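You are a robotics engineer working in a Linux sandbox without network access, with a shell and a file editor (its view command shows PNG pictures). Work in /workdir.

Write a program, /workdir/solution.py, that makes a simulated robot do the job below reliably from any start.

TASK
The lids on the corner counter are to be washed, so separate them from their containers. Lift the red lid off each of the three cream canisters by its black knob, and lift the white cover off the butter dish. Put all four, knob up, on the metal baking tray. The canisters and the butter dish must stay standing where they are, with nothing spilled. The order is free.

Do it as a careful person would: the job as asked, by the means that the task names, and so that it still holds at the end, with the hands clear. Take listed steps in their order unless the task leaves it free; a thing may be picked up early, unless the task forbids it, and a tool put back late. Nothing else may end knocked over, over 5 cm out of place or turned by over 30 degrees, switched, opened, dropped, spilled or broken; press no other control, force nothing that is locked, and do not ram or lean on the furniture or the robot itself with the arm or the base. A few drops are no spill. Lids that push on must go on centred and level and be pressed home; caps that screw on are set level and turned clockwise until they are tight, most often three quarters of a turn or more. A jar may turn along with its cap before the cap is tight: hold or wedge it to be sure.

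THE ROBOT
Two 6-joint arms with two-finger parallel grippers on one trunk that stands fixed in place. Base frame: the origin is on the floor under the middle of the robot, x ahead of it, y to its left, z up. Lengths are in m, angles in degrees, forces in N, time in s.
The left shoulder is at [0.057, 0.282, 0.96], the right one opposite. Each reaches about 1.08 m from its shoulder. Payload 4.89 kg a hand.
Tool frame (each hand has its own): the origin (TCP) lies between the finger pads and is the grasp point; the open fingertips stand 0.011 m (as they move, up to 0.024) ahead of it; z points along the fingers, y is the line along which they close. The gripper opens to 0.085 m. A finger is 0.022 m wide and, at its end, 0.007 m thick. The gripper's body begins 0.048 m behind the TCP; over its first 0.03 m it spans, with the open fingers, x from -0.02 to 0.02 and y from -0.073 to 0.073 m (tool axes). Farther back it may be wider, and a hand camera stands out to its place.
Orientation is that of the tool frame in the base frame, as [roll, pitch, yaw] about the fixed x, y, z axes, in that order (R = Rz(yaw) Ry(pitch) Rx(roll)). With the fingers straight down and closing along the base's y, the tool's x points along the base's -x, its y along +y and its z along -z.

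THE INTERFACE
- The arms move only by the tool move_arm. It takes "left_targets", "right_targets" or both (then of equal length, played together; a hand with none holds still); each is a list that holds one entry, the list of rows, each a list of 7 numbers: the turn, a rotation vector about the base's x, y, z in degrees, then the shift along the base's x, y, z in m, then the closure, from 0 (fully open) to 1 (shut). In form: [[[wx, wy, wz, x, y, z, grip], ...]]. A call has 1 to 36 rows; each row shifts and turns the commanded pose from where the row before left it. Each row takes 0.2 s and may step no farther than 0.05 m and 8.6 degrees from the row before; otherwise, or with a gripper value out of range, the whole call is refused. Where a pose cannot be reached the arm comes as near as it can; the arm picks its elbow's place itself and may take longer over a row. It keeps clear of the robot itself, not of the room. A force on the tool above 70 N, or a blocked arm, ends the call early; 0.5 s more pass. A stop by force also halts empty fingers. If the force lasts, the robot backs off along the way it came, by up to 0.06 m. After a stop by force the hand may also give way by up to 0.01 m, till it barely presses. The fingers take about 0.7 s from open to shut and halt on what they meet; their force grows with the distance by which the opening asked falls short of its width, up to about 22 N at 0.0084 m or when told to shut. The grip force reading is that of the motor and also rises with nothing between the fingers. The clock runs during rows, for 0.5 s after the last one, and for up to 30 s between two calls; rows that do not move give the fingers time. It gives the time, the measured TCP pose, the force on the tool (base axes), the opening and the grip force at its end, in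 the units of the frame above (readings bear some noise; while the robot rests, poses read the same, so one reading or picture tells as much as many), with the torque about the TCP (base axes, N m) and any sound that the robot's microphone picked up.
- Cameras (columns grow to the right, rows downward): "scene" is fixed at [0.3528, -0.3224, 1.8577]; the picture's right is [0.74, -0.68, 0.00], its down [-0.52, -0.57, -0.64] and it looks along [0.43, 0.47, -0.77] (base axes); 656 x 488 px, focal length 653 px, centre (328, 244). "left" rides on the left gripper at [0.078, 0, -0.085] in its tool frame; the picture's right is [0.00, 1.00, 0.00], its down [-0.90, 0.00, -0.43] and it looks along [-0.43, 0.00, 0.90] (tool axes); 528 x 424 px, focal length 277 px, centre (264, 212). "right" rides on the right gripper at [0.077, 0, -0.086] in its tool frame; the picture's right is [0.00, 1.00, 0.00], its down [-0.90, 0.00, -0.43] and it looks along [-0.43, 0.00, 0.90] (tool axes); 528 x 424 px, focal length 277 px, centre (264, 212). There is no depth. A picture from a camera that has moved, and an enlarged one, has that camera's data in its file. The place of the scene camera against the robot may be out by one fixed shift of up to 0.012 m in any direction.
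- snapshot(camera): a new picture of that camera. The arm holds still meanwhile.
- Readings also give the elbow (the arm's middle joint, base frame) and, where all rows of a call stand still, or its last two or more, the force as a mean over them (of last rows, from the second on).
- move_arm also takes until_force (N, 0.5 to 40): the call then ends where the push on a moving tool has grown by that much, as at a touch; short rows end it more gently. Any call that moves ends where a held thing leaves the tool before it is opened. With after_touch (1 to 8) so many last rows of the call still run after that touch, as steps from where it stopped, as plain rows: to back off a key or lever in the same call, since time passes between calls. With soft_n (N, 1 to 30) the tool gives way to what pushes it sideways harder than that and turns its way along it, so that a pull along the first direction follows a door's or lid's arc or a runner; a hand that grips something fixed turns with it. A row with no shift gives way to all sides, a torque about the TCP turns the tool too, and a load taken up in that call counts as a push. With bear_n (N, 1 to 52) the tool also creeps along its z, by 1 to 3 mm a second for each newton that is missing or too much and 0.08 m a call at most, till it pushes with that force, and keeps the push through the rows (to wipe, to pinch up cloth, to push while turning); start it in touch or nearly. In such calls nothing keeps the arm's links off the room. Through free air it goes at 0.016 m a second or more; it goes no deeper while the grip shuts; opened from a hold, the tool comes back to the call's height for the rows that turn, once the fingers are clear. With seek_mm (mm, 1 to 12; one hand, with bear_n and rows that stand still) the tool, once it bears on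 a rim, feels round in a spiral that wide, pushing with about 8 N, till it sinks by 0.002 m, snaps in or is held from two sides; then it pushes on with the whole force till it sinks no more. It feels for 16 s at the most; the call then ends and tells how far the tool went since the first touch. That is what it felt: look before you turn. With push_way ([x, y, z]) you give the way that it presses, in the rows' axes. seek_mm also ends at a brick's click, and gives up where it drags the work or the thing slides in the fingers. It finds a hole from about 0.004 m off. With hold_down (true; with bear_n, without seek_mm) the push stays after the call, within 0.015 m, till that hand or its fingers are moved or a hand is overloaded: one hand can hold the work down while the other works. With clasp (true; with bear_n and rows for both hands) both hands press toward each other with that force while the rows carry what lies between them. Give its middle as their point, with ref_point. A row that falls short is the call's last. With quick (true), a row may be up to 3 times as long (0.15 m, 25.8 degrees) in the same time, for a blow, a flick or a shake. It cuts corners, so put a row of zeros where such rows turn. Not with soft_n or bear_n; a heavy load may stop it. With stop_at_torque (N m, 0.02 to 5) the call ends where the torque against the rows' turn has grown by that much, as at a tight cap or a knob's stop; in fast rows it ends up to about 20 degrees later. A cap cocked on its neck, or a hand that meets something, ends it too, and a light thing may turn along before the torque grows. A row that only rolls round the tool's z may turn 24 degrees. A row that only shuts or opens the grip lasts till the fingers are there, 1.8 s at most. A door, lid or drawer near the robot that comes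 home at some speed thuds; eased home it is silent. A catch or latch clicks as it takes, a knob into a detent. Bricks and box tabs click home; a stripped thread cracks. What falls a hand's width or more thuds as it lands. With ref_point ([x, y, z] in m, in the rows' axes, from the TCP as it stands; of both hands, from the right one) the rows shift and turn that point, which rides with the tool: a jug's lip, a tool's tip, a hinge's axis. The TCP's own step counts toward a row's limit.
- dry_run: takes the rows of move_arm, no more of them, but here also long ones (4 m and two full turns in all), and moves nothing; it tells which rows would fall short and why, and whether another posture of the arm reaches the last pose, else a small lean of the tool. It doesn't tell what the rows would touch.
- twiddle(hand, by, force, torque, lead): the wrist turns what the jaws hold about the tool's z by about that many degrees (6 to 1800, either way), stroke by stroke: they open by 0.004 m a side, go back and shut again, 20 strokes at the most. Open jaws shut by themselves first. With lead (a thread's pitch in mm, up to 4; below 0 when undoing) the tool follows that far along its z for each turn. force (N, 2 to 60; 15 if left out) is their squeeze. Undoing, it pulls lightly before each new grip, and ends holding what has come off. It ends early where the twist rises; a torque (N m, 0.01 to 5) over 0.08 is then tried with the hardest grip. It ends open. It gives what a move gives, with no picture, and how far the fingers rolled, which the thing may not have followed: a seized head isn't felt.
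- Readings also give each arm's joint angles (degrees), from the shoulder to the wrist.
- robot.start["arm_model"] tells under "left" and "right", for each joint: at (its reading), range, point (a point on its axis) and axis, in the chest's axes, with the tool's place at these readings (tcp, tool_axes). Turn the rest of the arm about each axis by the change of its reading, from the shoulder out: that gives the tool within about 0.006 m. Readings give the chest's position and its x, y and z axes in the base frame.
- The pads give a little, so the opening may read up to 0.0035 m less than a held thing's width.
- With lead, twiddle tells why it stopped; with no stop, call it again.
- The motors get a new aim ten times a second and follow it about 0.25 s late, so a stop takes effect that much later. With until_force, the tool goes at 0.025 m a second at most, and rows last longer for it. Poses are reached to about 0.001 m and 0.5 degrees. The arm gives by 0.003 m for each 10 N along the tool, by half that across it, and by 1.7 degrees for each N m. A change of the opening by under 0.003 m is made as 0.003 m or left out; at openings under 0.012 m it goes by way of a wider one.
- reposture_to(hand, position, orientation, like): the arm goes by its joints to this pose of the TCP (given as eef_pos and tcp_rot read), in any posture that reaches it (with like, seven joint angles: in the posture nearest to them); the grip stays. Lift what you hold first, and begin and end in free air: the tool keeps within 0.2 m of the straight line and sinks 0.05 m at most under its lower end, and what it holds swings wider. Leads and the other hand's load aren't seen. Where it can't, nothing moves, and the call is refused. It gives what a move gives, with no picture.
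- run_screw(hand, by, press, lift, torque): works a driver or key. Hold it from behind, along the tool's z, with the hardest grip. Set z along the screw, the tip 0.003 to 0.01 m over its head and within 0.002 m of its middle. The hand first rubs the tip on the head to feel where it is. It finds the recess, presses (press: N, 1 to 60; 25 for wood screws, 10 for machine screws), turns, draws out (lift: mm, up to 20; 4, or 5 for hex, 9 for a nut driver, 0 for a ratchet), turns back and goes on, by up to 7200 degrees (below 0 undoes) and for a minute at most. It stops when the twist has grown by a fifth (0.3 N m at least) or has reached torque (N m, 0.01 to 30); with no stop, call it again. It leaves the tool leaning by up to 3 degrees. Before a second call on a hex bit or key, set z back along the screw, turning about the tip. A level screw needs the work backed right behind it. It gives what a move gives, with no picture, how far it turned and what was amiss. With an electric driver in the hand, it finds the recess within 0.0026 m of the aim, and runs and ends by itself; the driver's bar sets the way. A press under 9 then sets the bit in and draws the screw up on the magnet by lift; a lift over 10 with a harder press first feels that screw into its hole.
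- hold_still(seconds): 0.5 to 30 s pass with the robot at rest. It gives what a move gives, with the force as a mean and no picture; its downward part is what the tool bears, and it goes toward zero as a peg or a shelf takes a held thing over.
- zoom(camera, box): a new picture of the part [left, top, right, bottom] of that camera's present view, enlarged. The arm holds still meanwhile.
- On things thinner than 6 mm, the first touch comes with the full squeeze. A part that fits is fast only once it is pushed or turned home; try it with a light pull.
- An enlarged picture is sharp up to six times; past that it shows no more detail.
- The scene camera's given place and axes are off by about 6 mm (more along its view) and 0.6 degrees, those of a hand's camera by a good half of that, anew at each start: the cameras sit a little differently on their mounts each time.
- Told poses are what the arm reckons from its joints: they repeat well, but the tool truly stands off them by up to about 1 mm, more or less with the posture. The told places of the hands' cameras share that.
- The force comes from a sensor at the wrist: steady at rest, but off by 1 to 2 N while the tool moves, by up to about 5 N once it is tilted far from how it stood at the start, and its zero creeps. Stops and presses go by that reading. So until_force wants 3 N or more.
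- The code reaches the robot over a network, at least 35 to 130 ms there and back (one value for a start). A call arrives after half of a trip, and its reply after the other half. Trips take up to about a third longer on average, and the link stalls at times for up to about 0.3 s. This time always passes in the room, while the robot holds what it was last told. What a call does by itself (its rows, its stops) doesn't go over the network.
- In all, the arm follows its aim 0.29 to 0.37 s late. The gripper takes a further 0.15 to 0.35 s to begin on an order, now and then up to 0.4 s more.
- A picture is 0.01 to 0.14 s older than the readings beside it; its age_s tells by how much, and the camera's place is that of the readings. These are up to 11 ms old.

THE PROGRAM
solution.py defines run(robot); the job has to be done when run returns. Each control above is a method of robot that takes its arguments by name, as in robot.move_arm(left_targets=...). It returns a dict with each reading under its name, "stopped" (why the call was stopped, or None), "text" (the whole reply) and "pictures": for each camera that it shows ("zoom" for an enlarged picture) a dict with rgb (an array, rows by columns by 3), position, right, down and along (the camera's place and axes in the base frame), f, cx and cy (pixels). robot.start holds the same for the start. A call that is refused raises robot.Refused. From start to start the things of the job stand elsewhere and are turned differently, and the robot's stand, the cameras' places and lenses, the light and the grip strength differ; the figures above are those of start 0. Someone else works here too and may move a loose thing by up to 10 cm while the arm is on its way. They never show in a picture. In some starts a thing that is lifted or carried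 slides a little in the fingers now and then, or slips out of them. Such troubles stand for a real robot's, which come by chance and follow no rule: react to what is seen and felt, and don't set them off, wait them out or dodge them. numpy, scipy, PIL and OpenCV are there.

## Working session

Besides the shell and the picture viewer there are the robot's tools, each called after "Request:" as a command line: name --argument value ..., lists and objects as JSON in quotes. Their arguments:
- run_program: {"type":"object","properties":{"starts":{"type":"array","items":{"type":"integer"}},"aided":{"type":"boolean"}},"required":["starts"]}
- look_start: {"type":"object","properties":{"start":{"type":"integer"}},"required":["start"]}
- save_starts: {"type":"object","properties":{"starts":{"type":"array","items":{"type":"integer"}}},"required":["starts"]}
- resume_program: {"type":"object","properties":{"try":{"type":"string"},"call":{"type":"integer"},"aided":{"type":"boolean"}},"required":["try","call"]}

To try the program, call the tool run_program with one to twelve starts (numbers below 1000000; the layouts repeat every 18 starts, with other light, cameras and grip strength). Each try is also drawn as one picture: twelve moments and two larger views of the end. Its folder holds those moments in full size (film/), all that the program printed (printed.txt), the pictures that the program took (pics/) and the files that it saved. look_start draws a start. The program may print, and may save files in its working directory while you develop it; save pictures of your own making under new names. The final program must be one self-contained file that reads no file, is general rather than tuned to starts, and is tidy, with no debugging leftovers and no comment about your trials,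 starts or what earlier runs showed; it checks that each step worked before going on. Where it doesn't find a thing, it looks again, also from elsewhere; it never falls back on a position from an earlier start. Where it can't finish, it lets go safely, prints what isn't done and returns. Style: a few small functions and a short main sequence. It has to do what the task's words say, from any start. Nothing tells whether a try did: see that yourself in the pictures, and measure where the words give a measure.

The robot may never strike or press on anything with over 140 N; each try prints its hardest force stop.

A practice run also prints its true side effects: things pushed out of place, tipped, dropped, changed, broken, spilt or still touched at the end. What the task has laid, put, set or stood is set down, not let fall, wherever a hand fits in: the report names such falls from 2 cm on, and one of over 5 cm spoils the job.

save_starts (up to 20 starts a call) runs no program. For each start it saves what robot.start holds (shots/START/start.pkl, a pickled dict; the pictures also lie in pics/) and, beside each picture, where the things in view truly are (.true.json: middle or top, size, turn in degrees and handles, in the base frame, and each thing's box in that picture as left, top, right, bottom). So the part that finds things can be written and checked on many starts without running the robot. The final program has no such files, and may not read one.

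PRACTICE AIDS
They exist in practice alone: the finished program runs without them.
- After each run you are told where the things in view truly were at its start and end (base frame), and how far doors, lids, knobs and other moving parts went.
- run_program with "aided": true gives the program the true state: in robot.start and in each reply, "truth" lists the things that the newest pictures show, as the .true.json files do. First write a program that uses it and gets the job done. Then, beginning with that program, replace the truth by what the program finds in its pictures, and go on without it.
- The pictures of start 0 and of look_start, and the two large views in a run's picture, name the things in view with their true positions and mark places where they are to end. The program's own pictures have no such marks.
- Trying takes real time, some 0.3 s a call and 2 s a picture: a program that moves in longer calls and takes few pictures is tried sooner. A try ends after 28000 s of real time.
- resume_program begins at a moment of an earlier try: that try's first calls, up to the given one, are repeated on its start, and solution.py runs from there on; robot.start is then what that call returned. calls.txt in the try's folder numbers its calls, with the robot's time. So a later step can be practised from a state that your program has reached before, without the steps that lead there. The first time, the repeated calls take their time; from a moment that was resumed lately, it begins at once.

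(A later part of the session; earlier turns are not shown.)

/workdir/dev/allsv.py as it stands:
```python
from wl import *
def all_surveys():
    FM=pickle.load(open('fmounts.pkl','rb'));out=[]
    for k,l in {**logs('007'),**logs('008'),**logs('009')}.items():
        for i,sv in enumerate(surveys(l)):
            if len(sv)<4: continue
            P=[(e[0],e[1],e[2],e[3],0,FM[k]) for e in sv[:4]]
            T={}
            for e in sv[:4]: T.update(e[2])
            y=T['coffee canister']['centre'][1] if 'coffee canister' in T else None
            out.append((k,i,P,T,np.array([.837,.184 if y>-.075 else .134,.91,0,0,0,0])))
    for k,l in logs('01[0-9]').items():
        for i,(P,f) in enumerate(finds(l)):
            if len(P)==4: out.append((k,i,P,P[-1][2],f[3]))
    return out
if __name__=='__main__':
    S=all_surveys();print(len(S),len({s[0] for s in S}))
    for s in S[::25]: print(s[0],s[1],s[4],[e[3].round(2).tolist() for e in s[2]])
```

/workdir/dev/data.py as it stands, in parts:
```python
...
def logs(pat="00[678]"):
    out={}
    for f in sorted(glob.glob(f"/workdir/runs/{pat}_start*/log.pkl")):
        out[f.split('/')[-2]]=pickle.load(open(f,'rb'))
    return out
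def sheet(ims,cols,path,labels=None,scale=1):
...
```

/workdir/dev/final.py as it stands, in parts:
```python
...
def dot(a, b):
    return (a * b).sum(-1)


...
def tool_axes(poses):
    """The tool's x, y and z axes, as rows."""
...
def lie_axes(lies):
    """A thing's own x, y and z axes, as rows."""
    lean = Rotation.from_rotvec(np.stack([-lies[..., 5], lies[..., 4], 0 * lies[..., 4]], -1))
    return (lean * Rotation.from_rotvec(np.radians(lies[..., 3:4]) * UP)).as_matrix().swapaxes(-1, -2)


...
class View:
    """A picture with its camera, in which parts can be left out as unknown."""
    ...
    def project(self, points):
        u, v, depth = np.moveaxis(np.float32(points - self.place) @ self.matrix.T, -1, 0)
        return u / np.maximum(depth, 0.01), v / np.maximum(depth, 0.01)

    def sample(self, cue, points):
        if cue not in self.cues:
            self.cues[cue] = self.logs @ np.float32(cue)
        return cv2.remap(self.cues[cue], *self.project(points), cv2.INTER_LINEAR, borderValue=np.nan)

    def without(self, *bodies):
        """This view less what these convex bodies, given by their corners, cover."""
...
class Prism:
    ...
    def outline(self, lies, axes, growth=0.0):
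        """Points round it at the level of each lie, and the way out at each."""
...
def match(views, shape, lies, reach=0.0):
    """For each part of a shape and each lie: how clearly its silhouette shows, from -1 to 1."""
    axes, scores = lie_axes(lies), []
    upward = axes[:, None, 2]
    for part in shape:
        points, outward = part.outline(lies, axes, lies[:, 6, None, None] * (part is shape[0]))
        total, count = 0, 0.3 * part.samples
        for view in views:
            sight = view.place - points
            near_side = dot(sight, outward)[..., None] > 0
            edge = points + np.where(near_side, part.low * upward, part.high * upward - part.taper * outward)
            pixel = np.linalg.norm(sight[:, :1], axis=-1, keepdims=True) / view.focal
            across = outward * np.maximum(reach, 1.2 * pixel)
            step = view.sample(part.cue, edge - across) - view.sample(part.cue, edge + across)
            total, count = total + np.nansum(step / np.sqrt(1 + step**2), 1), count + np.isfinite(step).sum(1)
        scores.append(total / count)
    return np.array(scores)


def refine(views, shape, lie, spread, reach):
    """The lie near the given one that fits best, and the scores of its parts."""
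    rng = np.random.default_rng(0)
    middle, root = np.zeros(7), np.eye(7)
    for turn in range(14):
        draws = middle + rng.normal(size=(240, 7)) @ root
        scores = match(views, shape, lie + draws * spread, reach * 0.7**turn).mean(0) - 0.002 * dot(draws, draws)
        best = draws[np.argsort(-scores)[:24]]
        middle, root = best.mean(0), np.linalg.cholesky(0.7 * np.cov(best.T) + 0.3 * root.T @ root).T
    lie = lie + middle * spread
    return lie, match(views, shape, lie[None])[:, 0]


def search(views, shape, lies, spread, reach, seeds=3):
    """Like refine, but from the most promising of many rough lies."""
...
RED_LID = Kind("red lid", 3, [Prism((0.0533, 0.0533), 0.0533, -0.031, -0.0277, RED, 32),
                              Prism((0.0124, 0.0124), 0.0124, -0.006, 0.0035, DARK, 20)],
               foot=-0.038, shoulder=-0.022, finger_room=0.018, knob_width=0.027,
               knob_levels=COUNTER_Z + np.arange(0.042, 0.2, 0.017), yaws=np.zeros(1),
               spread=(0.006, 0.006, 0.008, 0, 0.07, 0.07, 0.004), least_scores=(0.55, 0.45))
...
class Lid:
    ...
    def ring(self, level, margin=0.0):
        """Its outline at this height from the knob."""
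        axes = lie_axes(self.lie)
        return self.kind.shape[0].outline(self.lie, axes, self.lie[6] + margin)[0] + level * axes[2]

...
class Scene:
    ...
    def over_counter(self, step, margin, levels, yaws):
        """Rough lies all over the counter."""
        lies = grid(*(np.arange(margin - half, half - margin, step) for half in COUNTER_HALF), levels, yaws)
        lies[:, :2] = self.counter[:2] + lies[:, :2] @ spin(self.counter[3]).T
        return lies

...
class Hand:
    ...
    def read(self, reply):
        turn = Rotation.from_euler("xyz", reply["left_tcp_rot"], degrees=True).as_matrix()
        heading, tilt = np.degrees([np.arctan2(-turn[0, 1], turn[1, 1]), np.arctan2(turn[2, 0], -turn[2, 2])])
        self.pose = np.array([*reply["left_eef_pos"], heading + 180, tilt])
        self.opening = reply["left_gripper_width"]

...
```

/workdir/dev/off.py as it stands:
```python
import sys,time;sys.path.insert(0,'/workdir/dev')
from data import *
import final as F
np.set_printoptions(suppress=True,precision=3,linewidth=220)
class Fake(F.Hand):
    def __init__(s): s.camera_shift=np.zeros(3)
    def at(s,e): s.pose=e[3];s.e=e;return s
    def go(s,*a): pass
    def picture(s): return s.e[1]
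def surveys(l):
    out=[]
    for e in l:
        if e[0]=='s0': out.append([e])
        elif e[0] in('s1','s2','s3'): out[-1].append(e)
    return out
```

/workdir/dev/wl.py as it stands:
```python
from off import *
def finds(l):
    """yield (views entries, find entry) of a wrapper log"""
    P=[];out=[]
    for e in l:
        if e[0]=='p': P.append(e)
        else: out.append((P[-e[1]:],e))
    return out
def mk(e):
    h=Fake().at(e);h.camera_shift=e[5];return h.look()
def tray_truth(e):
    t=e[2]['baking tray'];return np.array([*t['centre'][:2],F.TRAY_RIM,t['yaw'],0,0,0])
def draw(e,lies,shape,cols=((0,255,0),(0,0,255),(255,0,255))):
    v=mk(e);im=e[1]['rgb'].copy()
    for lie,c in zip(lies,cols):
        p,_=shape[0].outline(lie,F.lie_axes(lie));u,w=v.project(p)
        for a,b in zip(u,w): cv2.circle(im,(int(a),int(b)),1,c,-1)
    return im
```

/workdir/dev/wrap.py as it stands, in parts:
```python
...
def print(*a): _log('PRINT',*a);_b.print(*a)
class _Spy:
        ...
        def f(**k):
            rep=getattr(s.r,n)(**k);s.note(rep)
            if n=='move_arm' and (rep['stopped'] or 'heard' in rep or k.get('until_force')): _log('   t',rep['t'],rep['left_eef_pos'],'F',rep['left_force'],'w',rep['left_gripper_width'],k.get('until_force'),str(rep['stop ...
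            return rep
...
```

```bash
cd /workdir/dev && sed -i 's/if len(sv)<4: continue/if len(sv)<3: continue/' allsv.py && cat > t14.py <<'EOF'
from allsv import *
from final import lie_axes,dot
m0=F.match
def m1(views, shape, lies, reach=0.0):
    axes, scores = lie_axes(lies), []
    upward = axes[:, None, 2]
    for part in shape:
        points, outward = part.outline(lies, axes, lies[:, 6, None, None] * (part is shape[0]))
        total, count = 0, 0.2
        for view in views:
            sight = view.place - points
            near_side = dot(sight, outward)[..., None] > 0
            edge = points + np.where(near_side, part.low * upward, part.high * upward - part.taper * outward)
            pixel = np.linalg.norm(sight[:, :1], axis=-1, keepdims=True) / view.focal
            across = outward * np.maximum(reach, 1.2 * pixel)
            step = view.sample(part.cue, edge - across) - view.sample(part.cue, edge + across)
            total, count = total + np.nan_to_num(step / np.sqrt(1 + step**2)), count + np.isfinite(step)
        scores.append((total / count).mean(1))
    return np.array(scores)
if __name__=='__main__':
  S=all_surveys();print(len(S));R=[]
  for k,i,P,T,c in S[::2]+[s for s in S if s[0]=='013_start90']:
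    V=[mk(e) for e in P];sc=F.Scene(c,[]);t=T['baking tray'];tt=np.array([*t['centre'][:2],F.TRAY_RIM,t['yaw'],0,0,0])
    lies=sc.over_counter(0.02,0.06,[F.TRAY_RIM],np.arange(0,180,6))
    far=(np.linalg.norm(lies[:,:2]-tt[:2],axis=1)>.05)|(np.abs((lies[:,3]-tt[3]+90)%180-90)>20)
    row=[]
    for m in (m0,m1):
        F.match=m
        b,s=F.refine(V,F.TRAY,tt,(.01,.01,0,3,0,0,0),.01)
        a,sf=F.search(V,F.TRAY,lies[far],(.005,.005,0,2,0,0,0),.02,seeds=4)
        row+=[np.linalg.norm(b[:2]-tt[:2])*1000,s[0],sf[0],m(V,F.TRAY,b[None],.005)[0,0],m(V,F.TRAY,a[None],.005)[0,0],np.linalg.norm(a[:2]-tt[:2])*1000]
    R.append(row)
    if row[1]-row[2]<.12 or row[7]-row[8]<.15: print(k,i,np.array(row).round(2))
  R=np.array(R);print('min',R.min(0).round(2));print('med',np.median(R,0).round(2));print('max',R.max(0).round(2))
EOF
time timeout 570 python t14.py
```

```text
137
009_start36 2 [ 3.2   0.77  0.78  0.79  0.79  3.92  3.4   0.75  0.39  0.77  0.41 74.28]
min [ 0.49  0.52  0.23  0.54  0.28  3.92  0.47  0.47  0.26  0.57  0.28 20.06]
med [ 2.8   0.81  0.49  0.84  0.5  83.14  2.91  0.81  0.49  0.87  0.51 54.55]
max [ 7.88  0.87  0.78  0.87  0.79 90.57  9.94  0.9   0.52  0.89  0.56 92.47]
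real	6m26.778s
user	6m24.527s
sys	0m27.323s
```

```bash
cd /workdir/dev && cp final.py final_v2.py && python - <<'EOF'
s=open('final.py').read()
def rep(a,b):
    global s
    assert s.count(a)==1,(s.count(a),a)
    s=s.replace(a,b)
rep('''    """For each part of a shape and each lie: how clearly its silhouette shows, from -1 to 1."""''','''    """For each part of a shape and each lie: how clearly its silhouette shows all the way round, from -1 to 1."""''')
rep("total, count = 0, 0.3 * part.samples","total, count = 0, 0.2")
rep('''            total, count = total + np.nansum(step / np.sqrt(1 + step**2), 1), count + np.isfinite(step).sum(1)
        scores.append(total / count)
''','''            total, count = total + np.nan_to_num(step / np.sqrt(1 + step**2)), count + np.isfinite(step)
        scores.append((total / count).mean(1))
''')
rep("return lie, match(views, shape, lie[None])[:, 0]","return lie, match(views, shape, lie[None], reach / 2)[:, 0]")
open('final.py','w').write(s)
EOF
cat > t15.py <<'EOF'
import sys,importlib
from allsv import *
part=int(sys.argv[1]);S=all_surveys();R=[]
for k,i,P,T,c in S[part::2]:
    V=[mk(e) for e in P];sc=F.Scene(c,[]);row=dict(k=k,i=i,n=len(P))
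    for kind in (F.RED_LID,F.COVER):
        tr=[t for n,t in T.items() if 'lid' in n and ('butter' in n)==(kind is F.COVER)]
        lies=sc.over_counter(0.012,0.03,kind.knob_levels,kind.yaws);o=[]
        for j in range(kind.count+1):
            lie,s=F.search(V,kind.shape,lies,kind.spread,0.011,seeds=12//kind.count)
            t=min(tr,key=lambda t:np.linalg.norm(t['handles'][0]-lie[:3]))
            o.append((np.linalg.norm(t['handles'][0]-lie[:3])*1000,*s,t['tilt']))
            if j<kind.count: V=[v.without(F.Lid(kind,lie).ring(kind.shape[0].high,margin=.005)) for v in V]
        row[kind.name]=o
    t=T['baking tray'];tt=np.array([*t['centre'][:2],F.TRAY_RIM,t['yaw'],0,0,0])
    lies=sc.over_counter(0.02,0.06,[F.TRAY_RIM],np.arange(0,180,6))
    b,s=F.search(V,F.TRAY,lies,(.01,.01,0,3,0,0,0),.02)
    lies=sc.over_counter(0.02,0.02,[F.TRAY_RIM],np.arange(0,180,6))
    far=(np.linalg.norm(lies[:,:2]-tt[:2],axis=1)>.05)|(np.abs((lies[:,3]-tt[3]+90)%180-90)>20)
    a,sf=F.search(V,F.TRAY,lies[far],(.005,.005,0,2,0,0,0),.02,seeds=3)
    row['tray']=(np.linalg.norm(b[:2]-tt[:2])*1000,s[0],np.linalg.norm(a[:2]-tt[:2])*1000,sf[0])
    R.append(row);pickle.dump(R,open(f'/tmp/t15_{part}.pkl','wb'))
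EOF
export OMP_NUM_THREADS=1 OPENBLAS_NUM_THREADS=1; (python t15.py 0 & python t15.py 1; wait); echo done
```

```text
Still running in the background as job /tmp/bash_jobs.1000/50596134d7dd (pid 3580).
```

```bash
cd /workdir/dev && cat > t15r.py <<'EOF'
import pickle,numpy as np
np.set_printoptions(suppress=True,precision=2,linewidth=200)
R=sum((pickle.load(open(f'/tmp/t15_{p}.pkl','rb')) for p in (0,1)),[]);print(len(R))
for name,n in (('red lid',3),('white cover',1)):
    A=np.array([r[name] for r in R]);T=A[:,:n].reshape(-1,4);ok=T[:,0]<15
    print(name,'true: n',ok.sum(),'err pct',np.percentile(T[ok,0],[50,95,100]),'body',np.percentile(T[ok,1],[0,1,5,50]),'knob',np.percentile(T[ok,2],[0,1,5,50]))
    for r in R:
        for o in r[name][:n]:
            if o[0]>=15 or o[1]<.62 or o[2]<.5: print('   odd',r['k'],r['i'],r['n'],np.array(o))
    Fa=A[:,n];print('  false body',np.percentile(Fa[:,1],[50,95,100]),'knob',np.percentile(Fa[:,2],[50,95,100]),'worst',Fa[np.argsort(-np.minimum(Fa[:,1],Fa[:,2]))[:4],1:3].tolist().__repr__()[:0],Fa[np.argsort(-np.minimum(Fa[:,1],Fa[:,2]))[:5],1:3].ravel())
A=np.array([r['tray'] for r in R]);f=A[:,2]>20
print('tray err',np.percentile(A[:,0],[50,95,100]),'score',np.percentile(A[:,1],[0,5,50]),'false',np.percentile(A[f,3],[50,95,100]),'margin',np.percentile((A[:,1]-A[:,3])[f],[0,5,50]))
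for r in R:
    if r['tray'][1]<.62: print(r['k'],r['i'],np.array(r['tray']))
EOF
python t15r.py
```

```text
137
red lid true: n 393 err pct [ 3.53  8.64 14.73] body [0.7  0.81 0.86 0.9 ] knob [0.68 0.78 0.82 0.88]
   odd 009_start20 4 3 [ 72.74   0.31   0.27 141.  ]
   odd 009_start21 2 3 [395.89   0.31   0.31   0.  ]
   odd 009_start21 4 3 [ 63.1    0.39   0.35 138.  ]
   odd 009_start21 6 3 [ 65.54   0.39   0.36 138.  ]
   odd 009_start22 1 3 [ 65.82   0.83  -0.01 180.  ]
   odd 009_start25 3 3 [ 38.01   0.57   0.02 141.  ]
   odd 009_start36 4 3 [399.2    0.28   0.23   0.  ]
   odd 009_start36 6 3 [403.93   0.29   0.24   0.  ]
   odd 013_start90 12 4 [336.3    0.26   0.24   0.  ]
   odd 009_start20 5 3 [326.46   0.27   0.24   0.  ]
   odd 009_start21 1 3 [358.38   0.29   0.27   0.  ]
   odd 009_start21 3 3 [401.98   0.29   0.31   0.  ]
   odd 009_start21 5 3 [152.09   0.43   0.34 138.  ]
   odd 009_start22 2 3 [19.38  0.89  0.87  0.  ]
   odd 009_start22 2 3 [ 71.7    0.83  -0.01 180.  ]
   odd 009_start25 4 3 [ 42.86   0.66   0.01 141.  ]
   odd 009_start36 5 3 [425.45   0.28   0.23   9.  ]
   odd 013_start43 0 4 [15.04  0.88  0.84  0.  ]
  false body [0.29 0.38 0.43] knob [0.29 0.39 0.58] worst  [0.39 0.35 0.34 0.35 0.36 0.34 0.4  0.34 0.35 0.33]
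white cover true: n 131 err pct [ 4.46 11.72 13.68] body [0.54 0.56 0.68 0.79] knob [0.39 0.47 0.54 0.74]
   odd 009_start19 4 3 [3.68 0.89 0.48 0.  ]
   odd 013_start43 1 4 [6.3  0.72 0.39 0.  ]
   odd 013_start43 4 4 [6.52 0.56 0.57 0.  ]
   odd 013_start57 1 4 [17.2   0.63  0.74  0.  ]
   odd 013_start57 3 4 [17.18  0.68  0.78  0.  ]
   odd 013_start57 5 4 [17.16  0.64  0.8   0.  ]
   odd 009_start19 5 3 [3.9  0.89 0.47 0.  ]
   odd 013_start43 0 4 [7.06 0.57 0.64 0.  ]
   odd 013_start43 3 4 [6.21 0.59 0.54 0.  ]
   odd 013_start43 5 4 [12.56  0.54  0.55  0.  ]
   odd 013_start57 0 4 [15.15  0.67  0.78  0.  ]
   odd 013_start57 2 4 [16.67  0.68  0.78  0.  ]
   odd 013_start57 4 4 [15.75  0.68  0.78  0.  ]
  false body [0.51 0.66 0.69] knob [0.25 0.41 0.66] worst  [0.45 0.43 0.42 0.42 0.63 0.41 0.41 0.43 0.67 0.41]
tray err [ 2.87  7.95 10.06] score [0.54 0.66 0.87] false [0.52 0.55 0.56] margin [0.19 0.27 0.35]
010_start54 4 [10.06  0.59 85.69  0.39]
013_start90 9 [ 9.54  0.57 87.39  0.38]
013_start90 11 [ 8.8   0.54 78.71  0.3 ]
```

```bash
cd /workdir/dev && cat > t16.py <<'EOF'
from wl import *
from scipy.optimize import minimize
from scipy.spatial.transform import Rotation as Ro
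import sys
def setcam(v,e,p):
    pic=e[1];ax=F.tool_axes(e[3]);R=Ro.from_rotvec(np.radians(p[3:6])@ax).as_matrix()
    right,down,along=(R@np.array(pic[a]) for a in('right','down','along'))
    v.place=pic['position']+p[:3]/1000@ax;f=pic['f']
    v.matrix=np.float32([f*right+(pic['cx']-.5)*along,f*down+(pic['cy']-.5)*along,along])
def fit(l):
    P=[e for e in l if e[0]=='p'][:19];V=[mk(e) for e in P]
    L=[np.array([[*t['handles'][0],0,0,0,t['size'][0]/2-.054] for n,t in e[2].items() if 'lid' in n and 'butter' not in n and t['tilt']==0]) for e in P]
    def cost(p,reach):
        s=0
        for e,v,ls in zip(P,V,L):
            if len(ls): setcam(v,e,p);s+=F.match([v],F.RED_LID.shape,ls,reach).sum()
        return -s
    p=np.r_[P[-1][5]*1000,0,0,0];c0=cost(p,0)
    for reach in(.005,.002,0):
        p=minimize(cost,p,args=(reach,),method='Nelder-Mead',options=dict(initial_simplex=np.vstack([p,p+np.diag([2,2,2,.4,.4,.4])]),maxfev=170)).x
    return p,c0,cost(p,0),P[-1][5]*1000
if __name__=='__main__':
  out={}
  for k,l in list(logs('01[0-9]').items())[int(sys.argv[1])::2]:
    p,c0,c1,fs=fit(l);out[k]=p;print(k,'fit',p.round(2),'finger',fs.round(1),round(-c0,1),round(-c1,1),flush=True)
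  pickle.dump(out,open(f'truecam{sys.argv[1]}.pkl','wb'))
EOF
export OMP_NUM_THREADS=1 OPENBLAS_NUM_THREADS=1; (python t16.py 0 & python t16.py 1; wait)
```

```text
010_start27 fit [ -2.25  -2.63 -11.17  -0.11  -0.07   0.11] finger [-2.  -2.  -9.9] 47.3 49.2
010_start37 fit [-0.87 -0.89  5.1  -0.61  0.25 -0.02] finger [0.4 0.9 6.5] 43.3 49.8
010_start54 fit [ 4.97  3.42 -0.89  0.08 -0.49 -0.2 ] finger [ 2.3  4.1 -1. ] 43.8 45.3
012_start38 fit [-5.02  2.45 -0.45 -0.21  0.72 -0.41] finger [-2.4  4.4  1.5] 42.6 48.4
012_start39 fit [-0.35  0.74 -4.36  0.03  0.22 -0.13] finger [-1.2  0.5 -2.6] 46.1 48.5
012_start40 fit [-0.62  2.07 -5.63  0.09  0.4  -0.02] finger [ 0.3  0.7 -4.5] 46.1 48.6
012_start41 fit [ 0.19  1.82 -3.92 -0.03 -0.34 -0.05] finger [-0.5  2.7 -3.5] 47.6 49.0
012_start55 fit [ 4.31  3.34 -2.86  0.33 -0.42 -0.11] finger [ 2.2  2.  -3.2] 46.9 48.3
012_start72 fit [-3.6  -2.09  3.58  0.03  0.36  0.13] finger [-2.9 -3.2  5.3] 43.3 45.1
013_start43 fit [ 2.88 -1.18  0.16 -0.29 -0.22 -0.54] finger [ 1.4 -1.2  0.8] 30.2 39.8
013_start42 fit [ 2.35 -1.13  6.53 -0.24 -0.24 -0.39] finger [ 0.3 -0.2  6.5] 43.8 48.1
013_start57 fit [ 5.1   4.63 -8.57  0.03  0.59  0.39] finger [ 5.7  2.6 -6.6] 34.3 42.1
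013_start44 fit [-0.19  1.66  4.13  0.13 -0.56  0.33] finger [-3.3  1.4  3.9] 45.4 48.5
013_start90 fit [ 5.35 -3.8  -6.25  0.15 -0.27 -0.13] finger [ 4.8 -2.3 -4.7] 39.3 46.3
013_start59 fit [-3.54  2.73  0.64  0.73 -0.05 -0.12] finger [-2.8  0.3  2. ] 39.0 48.6
```

```bash
cd /workdir/dev && cat > t17.py <<'EOF'
from t16 import *
TC={**pickle.load(open('truecam0.pkl','rb')),**pickle.load(open('truecam1.pkl','rb'))}
L=logs('01[0-9]');E=[];ims=[]
for k,l in L.items():
    if k not in TC: continue
    e=l[0];f=[x for x in l if x[0]=='find'][0];ax=F.tool_axes(e[3])
    vf=F.View(e[1],np.zeros(3));e2=list(e);e2[5]=l[1][5];v=mk(e2)
    due=np.array([*e[3][:3]+0.0101*ax[0],0,-np.pi/2,0,0])
    # with the true camera: where do counter (size, lean) and fingers appear?
    setcam(v,e,TC[k]);setcam(vf,e,TC[k])
    c,s=F.refine([v],F.COUNTER,f[3],(.004,.004,0,.5,.008,.008,.002),.006)
    g,sg=F.refine([vf],F.FINGER_FACES,due,(.002,.002,.002,1,0,0,0),.002)
    def cost(p,reach):
        setcam(v,e,p[:6]);setcam(vf,e,p[:6]);lie=f[3]+[p[6]/1000,p[7]/1000,0,p[8],0,0,0]
        return -F.match([v],F.COUNTER,lie[None],reach).mean()-F.match([vf],F.FINGER_FACES,due[None],reach/5).mean()
    p=np.r_[e2[5]*1000,np.zeros(6)];t=time.time()
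    for reach in(.008,.004,0):
        p=minimize(cost,p,args=(reach,),method='Nelder-Mead',options=dict(initial_simplex=np.vstack([p,p+np.diag([1,1,1,.3,.3,.3,3,3,.3])]),maxfev=600)).x
    E.append(p[:6]-TC[k]);print(k,'lean',np.degrees(c[4:6]).round(2),'grow',(c[6]*1000).round(1),s.round(2),'fing',((g-due)[:3]*1000).round(1),g[3].round(2),'| err',E[-1].round(2),round(time.time()-t,1))
    if len(ims)<2: ims.append(draw(e2,[f[3]],F.COUNTER))
E=np.array(E);print(E.mean(0),E.std(0));sheet(ims,2,'/tmp/a.png')
EOF
python t17.py
```

```text
010_start27 lean [ 0.01 -0.04] grow -1.1 [0.33] fing [ 0.4 -0.7  1.2] -0.15 | err [ 1.62  1.31  2.16  0.3  -0.8   0.13] 1.4
010_start37 lean [-0.07 -0.57] grow 0.3 [0.37] fing [ 1.1 -1.   1. ] -0.22 | err [ 1.08  1.73  1.07  0.38 -0.03  0.12] 1.1
010_start54 lean [-0.6   0.12] grow 1.4 [0.31] fing [-1.9 -0.4  0.2] 0.03 | err [-2.21  0.46 -0.15  0.05  0.28  0.01] 1.1
012_start38 lean [-0.39  0.07] grow 1.2 [0.4] fing [ 1.7 -0.9  1.1] -0.33 | err [ 1.52  1.2   1.02  0.28  0.15 -0.07] 1.2
012_start39 lean [-0.43 -0.13] grow 1.0 [0.38] fing [-1.1  0.5  1.4] -0.02 | err [-1.56  0.15  1.12  0.23  0.3   0.15] 1.1
012_start40 lean [-0.12 -0.08] grow 0.4 [0.39] fing [0.3 1.3 0.8] 0.06 | err [ 0.2  -1.3   0.91 -0.04  0.    0.03] 1.2
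012_start41 lean [-0.49 -0.14] grow 1.7 [0.39] fing [-0.1 -0.8  0.7] 0.1 | err [-0.69  1.4   0.55  0.16  0.3   0.23] 1.1
012_start55 lean [-0.7   0.11] grow 2.1 [0.39] fing [-1.3  1.   0. ] 0.05 | err [-1.89 -1.1  -0.31  0.03  0.36 -0.02] 1.2
012_start72 lean [-0.11 -0.09] grow 0.5 [0.28] fing [0.  0.9 1.5] -0.09 | err [ 0.01 -0.83  1.67  0.04 -0.03 -0.01] 1.1
013_start42 lean [-0.72  0.2 ] grow 1.9 [0.43] fing [-1.7  0.   0.2] -0.11 | err [-2.22  0.84 -0.33  0.32  0.45  0.22] 1.3
013_start43 lean [-0.58  0.05] grow 1.3 [0.43] fing [-1.2  1.3  0.9] 0.13 | err [-1.5  -0.01  0.67  0.34  0.21  0.48] 1.1
013_start44 lean [-0.95  0.25] grow 2.2 [0.42] fing [-2.3 -0.5  0.3] -0.1 | err [-3.16 -0.05 -0.19 -0.15  0.62 -0.2 ] 1.0
013_start57 lean [-0.4   0.08] grow 2.5 [0.4] fing [-0.3  1.2  1.4] 0.15 | err [-0.7  -1.64  1.27 -0.18  0.18 -0.08] 1.1
013_start59 lean [-0.35  0.43] grow 1.5 [0.39] fing [1.  1.6 1.1] 0.35 | err [ 0.7  -2.2   1.12 -0.31  0.09 -0.05] 1.1
013_start90 lean [-0.2   0.05] grow 1.0 [0.33] fing [-0.2 -1.3  1.9] -0.27 | err [-0.45  0.36  1.91 -0.21  0.1  -0.41] 1.2
[-0.617  0.022  0.833  0.082  0.145  0.035] [1.418 1.162 0.77  0.218 0.306 0.199]
```

View /tmp/a.png

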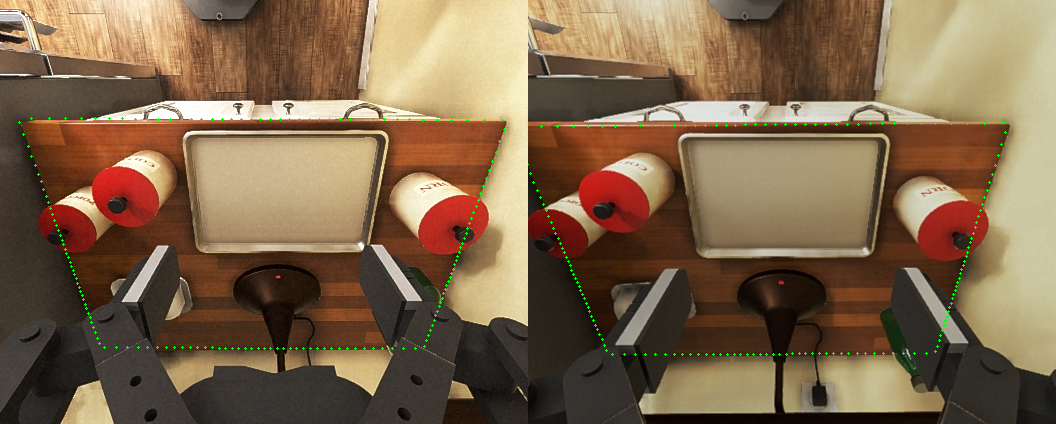

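```bash
cd /workdir/dev && cat > t18.py <<'EOF'
from t16 import *
from scipy.optimize import least_squares
import itertools
TC={**pickle.load(open('truecam0.pkl','rb')),**pickle.load(open('truecam1.pkl','rb'))}
L=logs('01[0-9]')
def rays(e,px,p):
    pic=e[1];ax=F.tool_axes(e[3]);R=Ro.from_rotvec(np.radians(p[3:6])@ax).as_matrix()
    d=np.c_[(px-[pic['cx']-.5,pic['cy']-.5])/pic['f'],np.ones(len(px))]@np.array([pic[a] for a in('right','down','along')])@R.T
    return pic['position']+p[:3]/1000@ax,d/np.linalg.norm(d,axis=1,keepdims=True)
def gap(ea,pa,eb,pb,p):
    a,u=rays(ea,pa,p);b,v=rays(eb,pb,p);t=(b-a)/np.linalg.norm(b-a)
    return 277*F.dot(np.cross(u,v),t)/np.sqrt(F.dot(np.cross(u,t),np.cross(u,t))+F.dot(np.cross(v,t),np.cross(v,t)))
FP=np.array([0.0101-0.0,0,-0.0085]);CAM=np.array([.078,0,-.085])
def tied(w,fs): return np.r_[fs+1000*np.cross(np.radians(w),CAM-FP),w]
if __name__=='__main__':
  E={}
  for k,l in L.items():
    if k not in TC: continue
    P=[e for e in l if e[0]=='p'][:5];fs=P[1][5]*1000;P[0]=(*P[0][:5],P[1][5]);V=[mk(e) for e in P]
    sift=cv2.SIFT_create(contrastThreshold=0.01);t=time.time()
    Ft=[sift.detectAndCompute(cv2.cvtColor(e[1]['rgb'],cv2.COLOR_RGB2GRAY),np.uint8(np.isfinite(v.logs[...,0]))) for e,v in zip(P,V)]
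    M=[]
    for i,j in itertools.combinations(range(1,5),2):
        ms=[m for m,n in cv2.BFMatcher().knnMatch(Ft[i][1],Ft[j][1],k=2) if m.distance<.8*n.distance]
        pa=np.array([Ft[i][0][m.queryIdx].pt for m in ms])-.25;pb=np.array([Ft[j][0][m.trainIdx].pt for m in ms])-.25
        ok=np.abs(gap(P[i],pa,P[j],pb,tied(np.zeros(3),fs)))<5;M.append((P[i],pa[ok],P[j],pb[ok]))
    r=least_squares(lambda w:np.r_[np.concatenate([gap(*m,tied(w,fs)) for m in M]),w],np.zeros(3),loss='cauchy',f_scale=.5)
    E.setdefault('sift',[]).append(tied(r.x,fs)-TC[k])
    # lids
    S=[]
    for n,t_ in P[-1][2].items():
        if 'lid' not in n: continue
        kind=F.COVER if 'butter' in n else F.RED_LID
        lie=np.array([*t_['handles'][0],t_['yaw'],0,0,0 if kind is F.COVER else t_['size'][0]/2-.054])
        lie,_=F.refine(V[1:],kind.shape,lie,kind.spread,.005);s=[]
        for e,v in zip(P[1:],V[1:]):
            one,sc=F.refine([v],kind.shape,lie,(.004,.004,.004,2*(kind is F.COVER),0,0,0),.005)
            if sc.min()>.5: s.append((e,np.array(v.project(one[:3]-[0,0,.015]))[None]))
        S+=[(*a,*b) for a,b in itertools.combinations(s,2)]
    r2=least_squares(lambda w:np.r_[np.concatenate([gap(*m,tied(w,fs)) for m in S]),w],np.zeros(3),loss='cauchy',f_scale=.5)
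    E.setdefault('lids',[]).append(tied(r2.x,fs)-TC[k]);E.setdefault('none',[]).append(tied(np.zeros(3),fs)-TC[k])
    print(k,[len(m[1]) for m in M],E['sift'][-1][3:].round(2),np.median(np.abs(r.fun)).round(2),len(S),E['lids'][-1][3:].round(2),np.median(np.abs(r2.fun)).round(2))
  for k,v in E.items(): print(k,np.mean(v,0).round(2),np.std(v,0).round(2))
EOF
python t18.py
```

```text
010_start27 [27, 39, 7, 19, 7, 22] [ 0.14 -0.13  0.14] 0.55 6 [ 0.19 -0.06  0.13] 0.08
010_start37 [39, 8, 13, 2, 1, 32] [ 0.11 -0.24  0.11] 0.4 4 [ 0.28 -0.39  0.15] 0.13
010_start54 [35, 75, 13, 24, 1, 19] [0.05 0.4  0.12] 0.46 6 [0.09 0.5  0.19] 0.09
012_start38 [18, 6, 9, 23, 46, 28] [ 0.22 -0.58  0.02] 0.59 6 [ 0.36 -0.38  0.18] 0.24
012_start39 [19, 1, 15, 21, 57, 30] [-0.12 -0.14 -0.07] 0.42 6 [-0.06  0.08  0.05] 0.16
012_start40 [18, 3, 14, 28, 64, 41] [-0.24 -0.12 -0.04] 0.36 6 [-0.15 -0.06  0.05] 0.24
012_start41 [10, 0, 2, 17, 26, 13] [-0.06  0.04  0.08] 0.33 6 [0.02 0.26 0.25] 0.16
012_start55 [17, 1, 10, 28, 50, 39] [-0.33  0.3   0.03] 0.45 6 [-0.35  0.46  0.12] 0.05
012_start72 [10, 8, 10, 22, 41, 37] [-0.17 -0.25 -0.06] 0.57 6 [-0.08 -0.01  0.15] 0.09
013_start42 [12, 2, 11, 19, 40, 16] [-0.1  -0.    0.29] 0.58 8 [-0.19  0.7   0.4 ] 0.32
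013_start43 [14, 2, 7, 21, 49, 26] [-0.23 -0.04  0.03] 0.34 8 [-0.23  0.03  0.11] 0.43
013_start44 [17, 3, 12, 25, 48, 24] [-0.05  0.29  0.02] 0.58 6 [-0.1   0.62  0.07] 0.05
013_start57 [12, 3, 11, 21, 54, 27] [-0.24 -0.36 -0.  ] 0.44 6 [-0.17 -0.35  0.01] 0.24
013_start59 [14, 1, 8, 12, 44, 24] [-0.38 -0.12 -0.12] 0.34 6 [-0.52  0.22  0.11] 0.18
013_start90 [14, 2, 18, 29, 56, 22] [ 0.22 -0.02  0.06] 0.33 6 [0.18 0.19 0.23] 0.1
sift [-0.32 -0.16  1.06 -0.08 -0.07  0.04] [1.43 1.32 0.69 0.19 0.25 0.1 ]
lids [-0.57  0.    0.84 -0.05  0.12  0.15] [1.53 1.35 0.78 0.23 0.34 0.09]
none [-0.42 -0.02  0.97 -0.01  0.01  0.08] [1.57 1.34 0.8  0.29 0.39 0.25]
```

```bash
cd /workdir/dev && cat > t19.py <<'EOF'
from t18 import *
def sift_matches(P,V,fs,ratio=.8):
    sift=cv2.SIFT_create(contrastThreshold=0.01)
    Ft=[sift.detectAndCompute(cv2.cvtColor(e[1]['rgb'],cv2.COLOR_RGB2GRAY),np.uint8(np.isfinite(v.logs[...,0]))) for e,v in zip(P,V)];M=[]
    for i,j in itertools.combinations(range(len(P)),2):
        ms=[m for m,n in cv2.BFMatcher().knnMatch(Ft[i][1],Ft[j][1],k=2) if m.distance<ratio*n.distance]
        pa=np.array([Ft[i][0][m.queryIdx].pt for m in ms])-.25;pb=np.array([Ft[j][0][m.trainIdx].pt for m in ms])-.25
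        ok=np.abs(gap(P[i],pa,P[j],pb,tied(np.zeros(3),fs)))<6;M.append((P[i],pa[ok],P[j],pb[ok]))
    return M
def truths(T):
    for n,t in T.items():
        if 'lid' in n and t['tilt']==0 and t['centre'][2]>.9:
            kind=F.COVER if 'butter' in n else F.RED_LID
            yield kind,np.array([*t['handles'][0],t['yaw'],0,0,0 if kind is F.COVER else t['size'][0]/2-.054])
def lid_matches(P,V):
    S=[]
    for kind,lie in truths(P[-1][2]):
        lie,_=F.refine(V,kind.shape,lie,kind.spread,.005);s=[]
        for e,v in zip(P,V):
            one,sc=F.refine([v],kind.shape,lie,(.004,.004,.004,2*(kind is F.COVER),0,0,0),.005)
            if sc.min()>.5: s.append((e,np.array(v.project(one[:3]-[0,0,.015]))[None]))
        S+=[(*a,*b) for a,b in itertools.combinations(s,2)]
    return S
def solve(M,fs,pw=1): return tied(least_squares(lambda w:np.r_[np.concatenate([gap(*m,tied(w,fs)) for m in M]),pw*w],np.zeros(3),loss='cauchy',f_scale=.5).x,fs)
def evaluate(l,cams,R,k):
    for P,f in [x for x in finds(l) if len(x[0])==4][::2]:
        V=[mk(e) for e in P]
        for name,p in cams.items():
            for v,e in zip(V,P): setcam(v,e,p)
            for kind,t in truths(P[-1][2]):
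                lie,s=F.refine(V,kind.shape,t,kind.spread,.0055);R.setdefault((kind.name,name),[]).append((np.linalg.norm(lie[:3]-t[:3])*1000,*s))
def report(R):
    for k,v in sorted(R.items()): v=np.array(v);print(k,len(v),'err',np.percentile(v[:,0],[50,95,100]).round(1),'body',np.percentile(v[:,1],[0,5,50]).round(2),'knob',np.percentile(v[:,2],[0,5,50]).round(2))
if __name__=='__main__':
  R={}
  for k,l in L.items():
    P=[e for e in l if e[0]=='p'][1:5];fs=P[1][5]*1000;V=[mk(e) for e in P];M=sift_matches(P,V,fs);S=lid_matches(P,V)
    evaluate(l,dict(none=tied(np.zeros(3),fs),sift=solve(M,fs),lids=solve(S,fs),lids2=solve(S,fs,.3),true=TC[k]),R,k)
  report(R)
EOF
time python t19.py
```

```text
('red lid', 'lids') 160 err [3.  6.5 9.6] body [0.8  0.87 0.9 ] knob [0.8  0.84 0.88]
('red lid', 'lids2') 160 err [ 3.1  8.1 11.5] body [0.8  0.87 0.9 ] knob [0.8  0.84 0.88]
('red lid', 'none') 160 err [ 3.4  7.4 14.9] body [0.73 0.87 0.9 ] knob [0.68 0.83 0.88]
('red lid', 'sift') 160 err [3.1 6.  8.5] body [0.8  0.87 0.91] knob [0.82 0.84 0.89]
('red lid', 'true') 160 err [1.4 5.2 9.2] body [0.8  0.87 0.91] knob [0.82 0.84 0.89]
('white cover', 'lids') 53 err [3.9 8.3 9.2] body [0.74 0.75 0.82] knob [0.53 0.58 0.77]
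('white cover', 'lids2') 53 err [ 3.5 11.2 17.5] body [0.6  0.71 0.81] knob [0.53 0.58 0.77]
('white cover', 'none') 53 err [ 6.2 13.5 17.4] body [0.53 0.65 0.78] knob [0.5  0.54 0.76]
('white cover', 'sift') 53 err [ 5.2 11.  13.9] body [0.62 0.72 0.8 ] knob [0.56 0.6  0.77]
('white cover', 'true') 53 err [ 5.4 10.6 11.5] body [0.71 0.73 0.8 ] knob [0.56 0.6  0.77]
real	3m12.083s
user	3m13.356s
sys	0m0.775s
```

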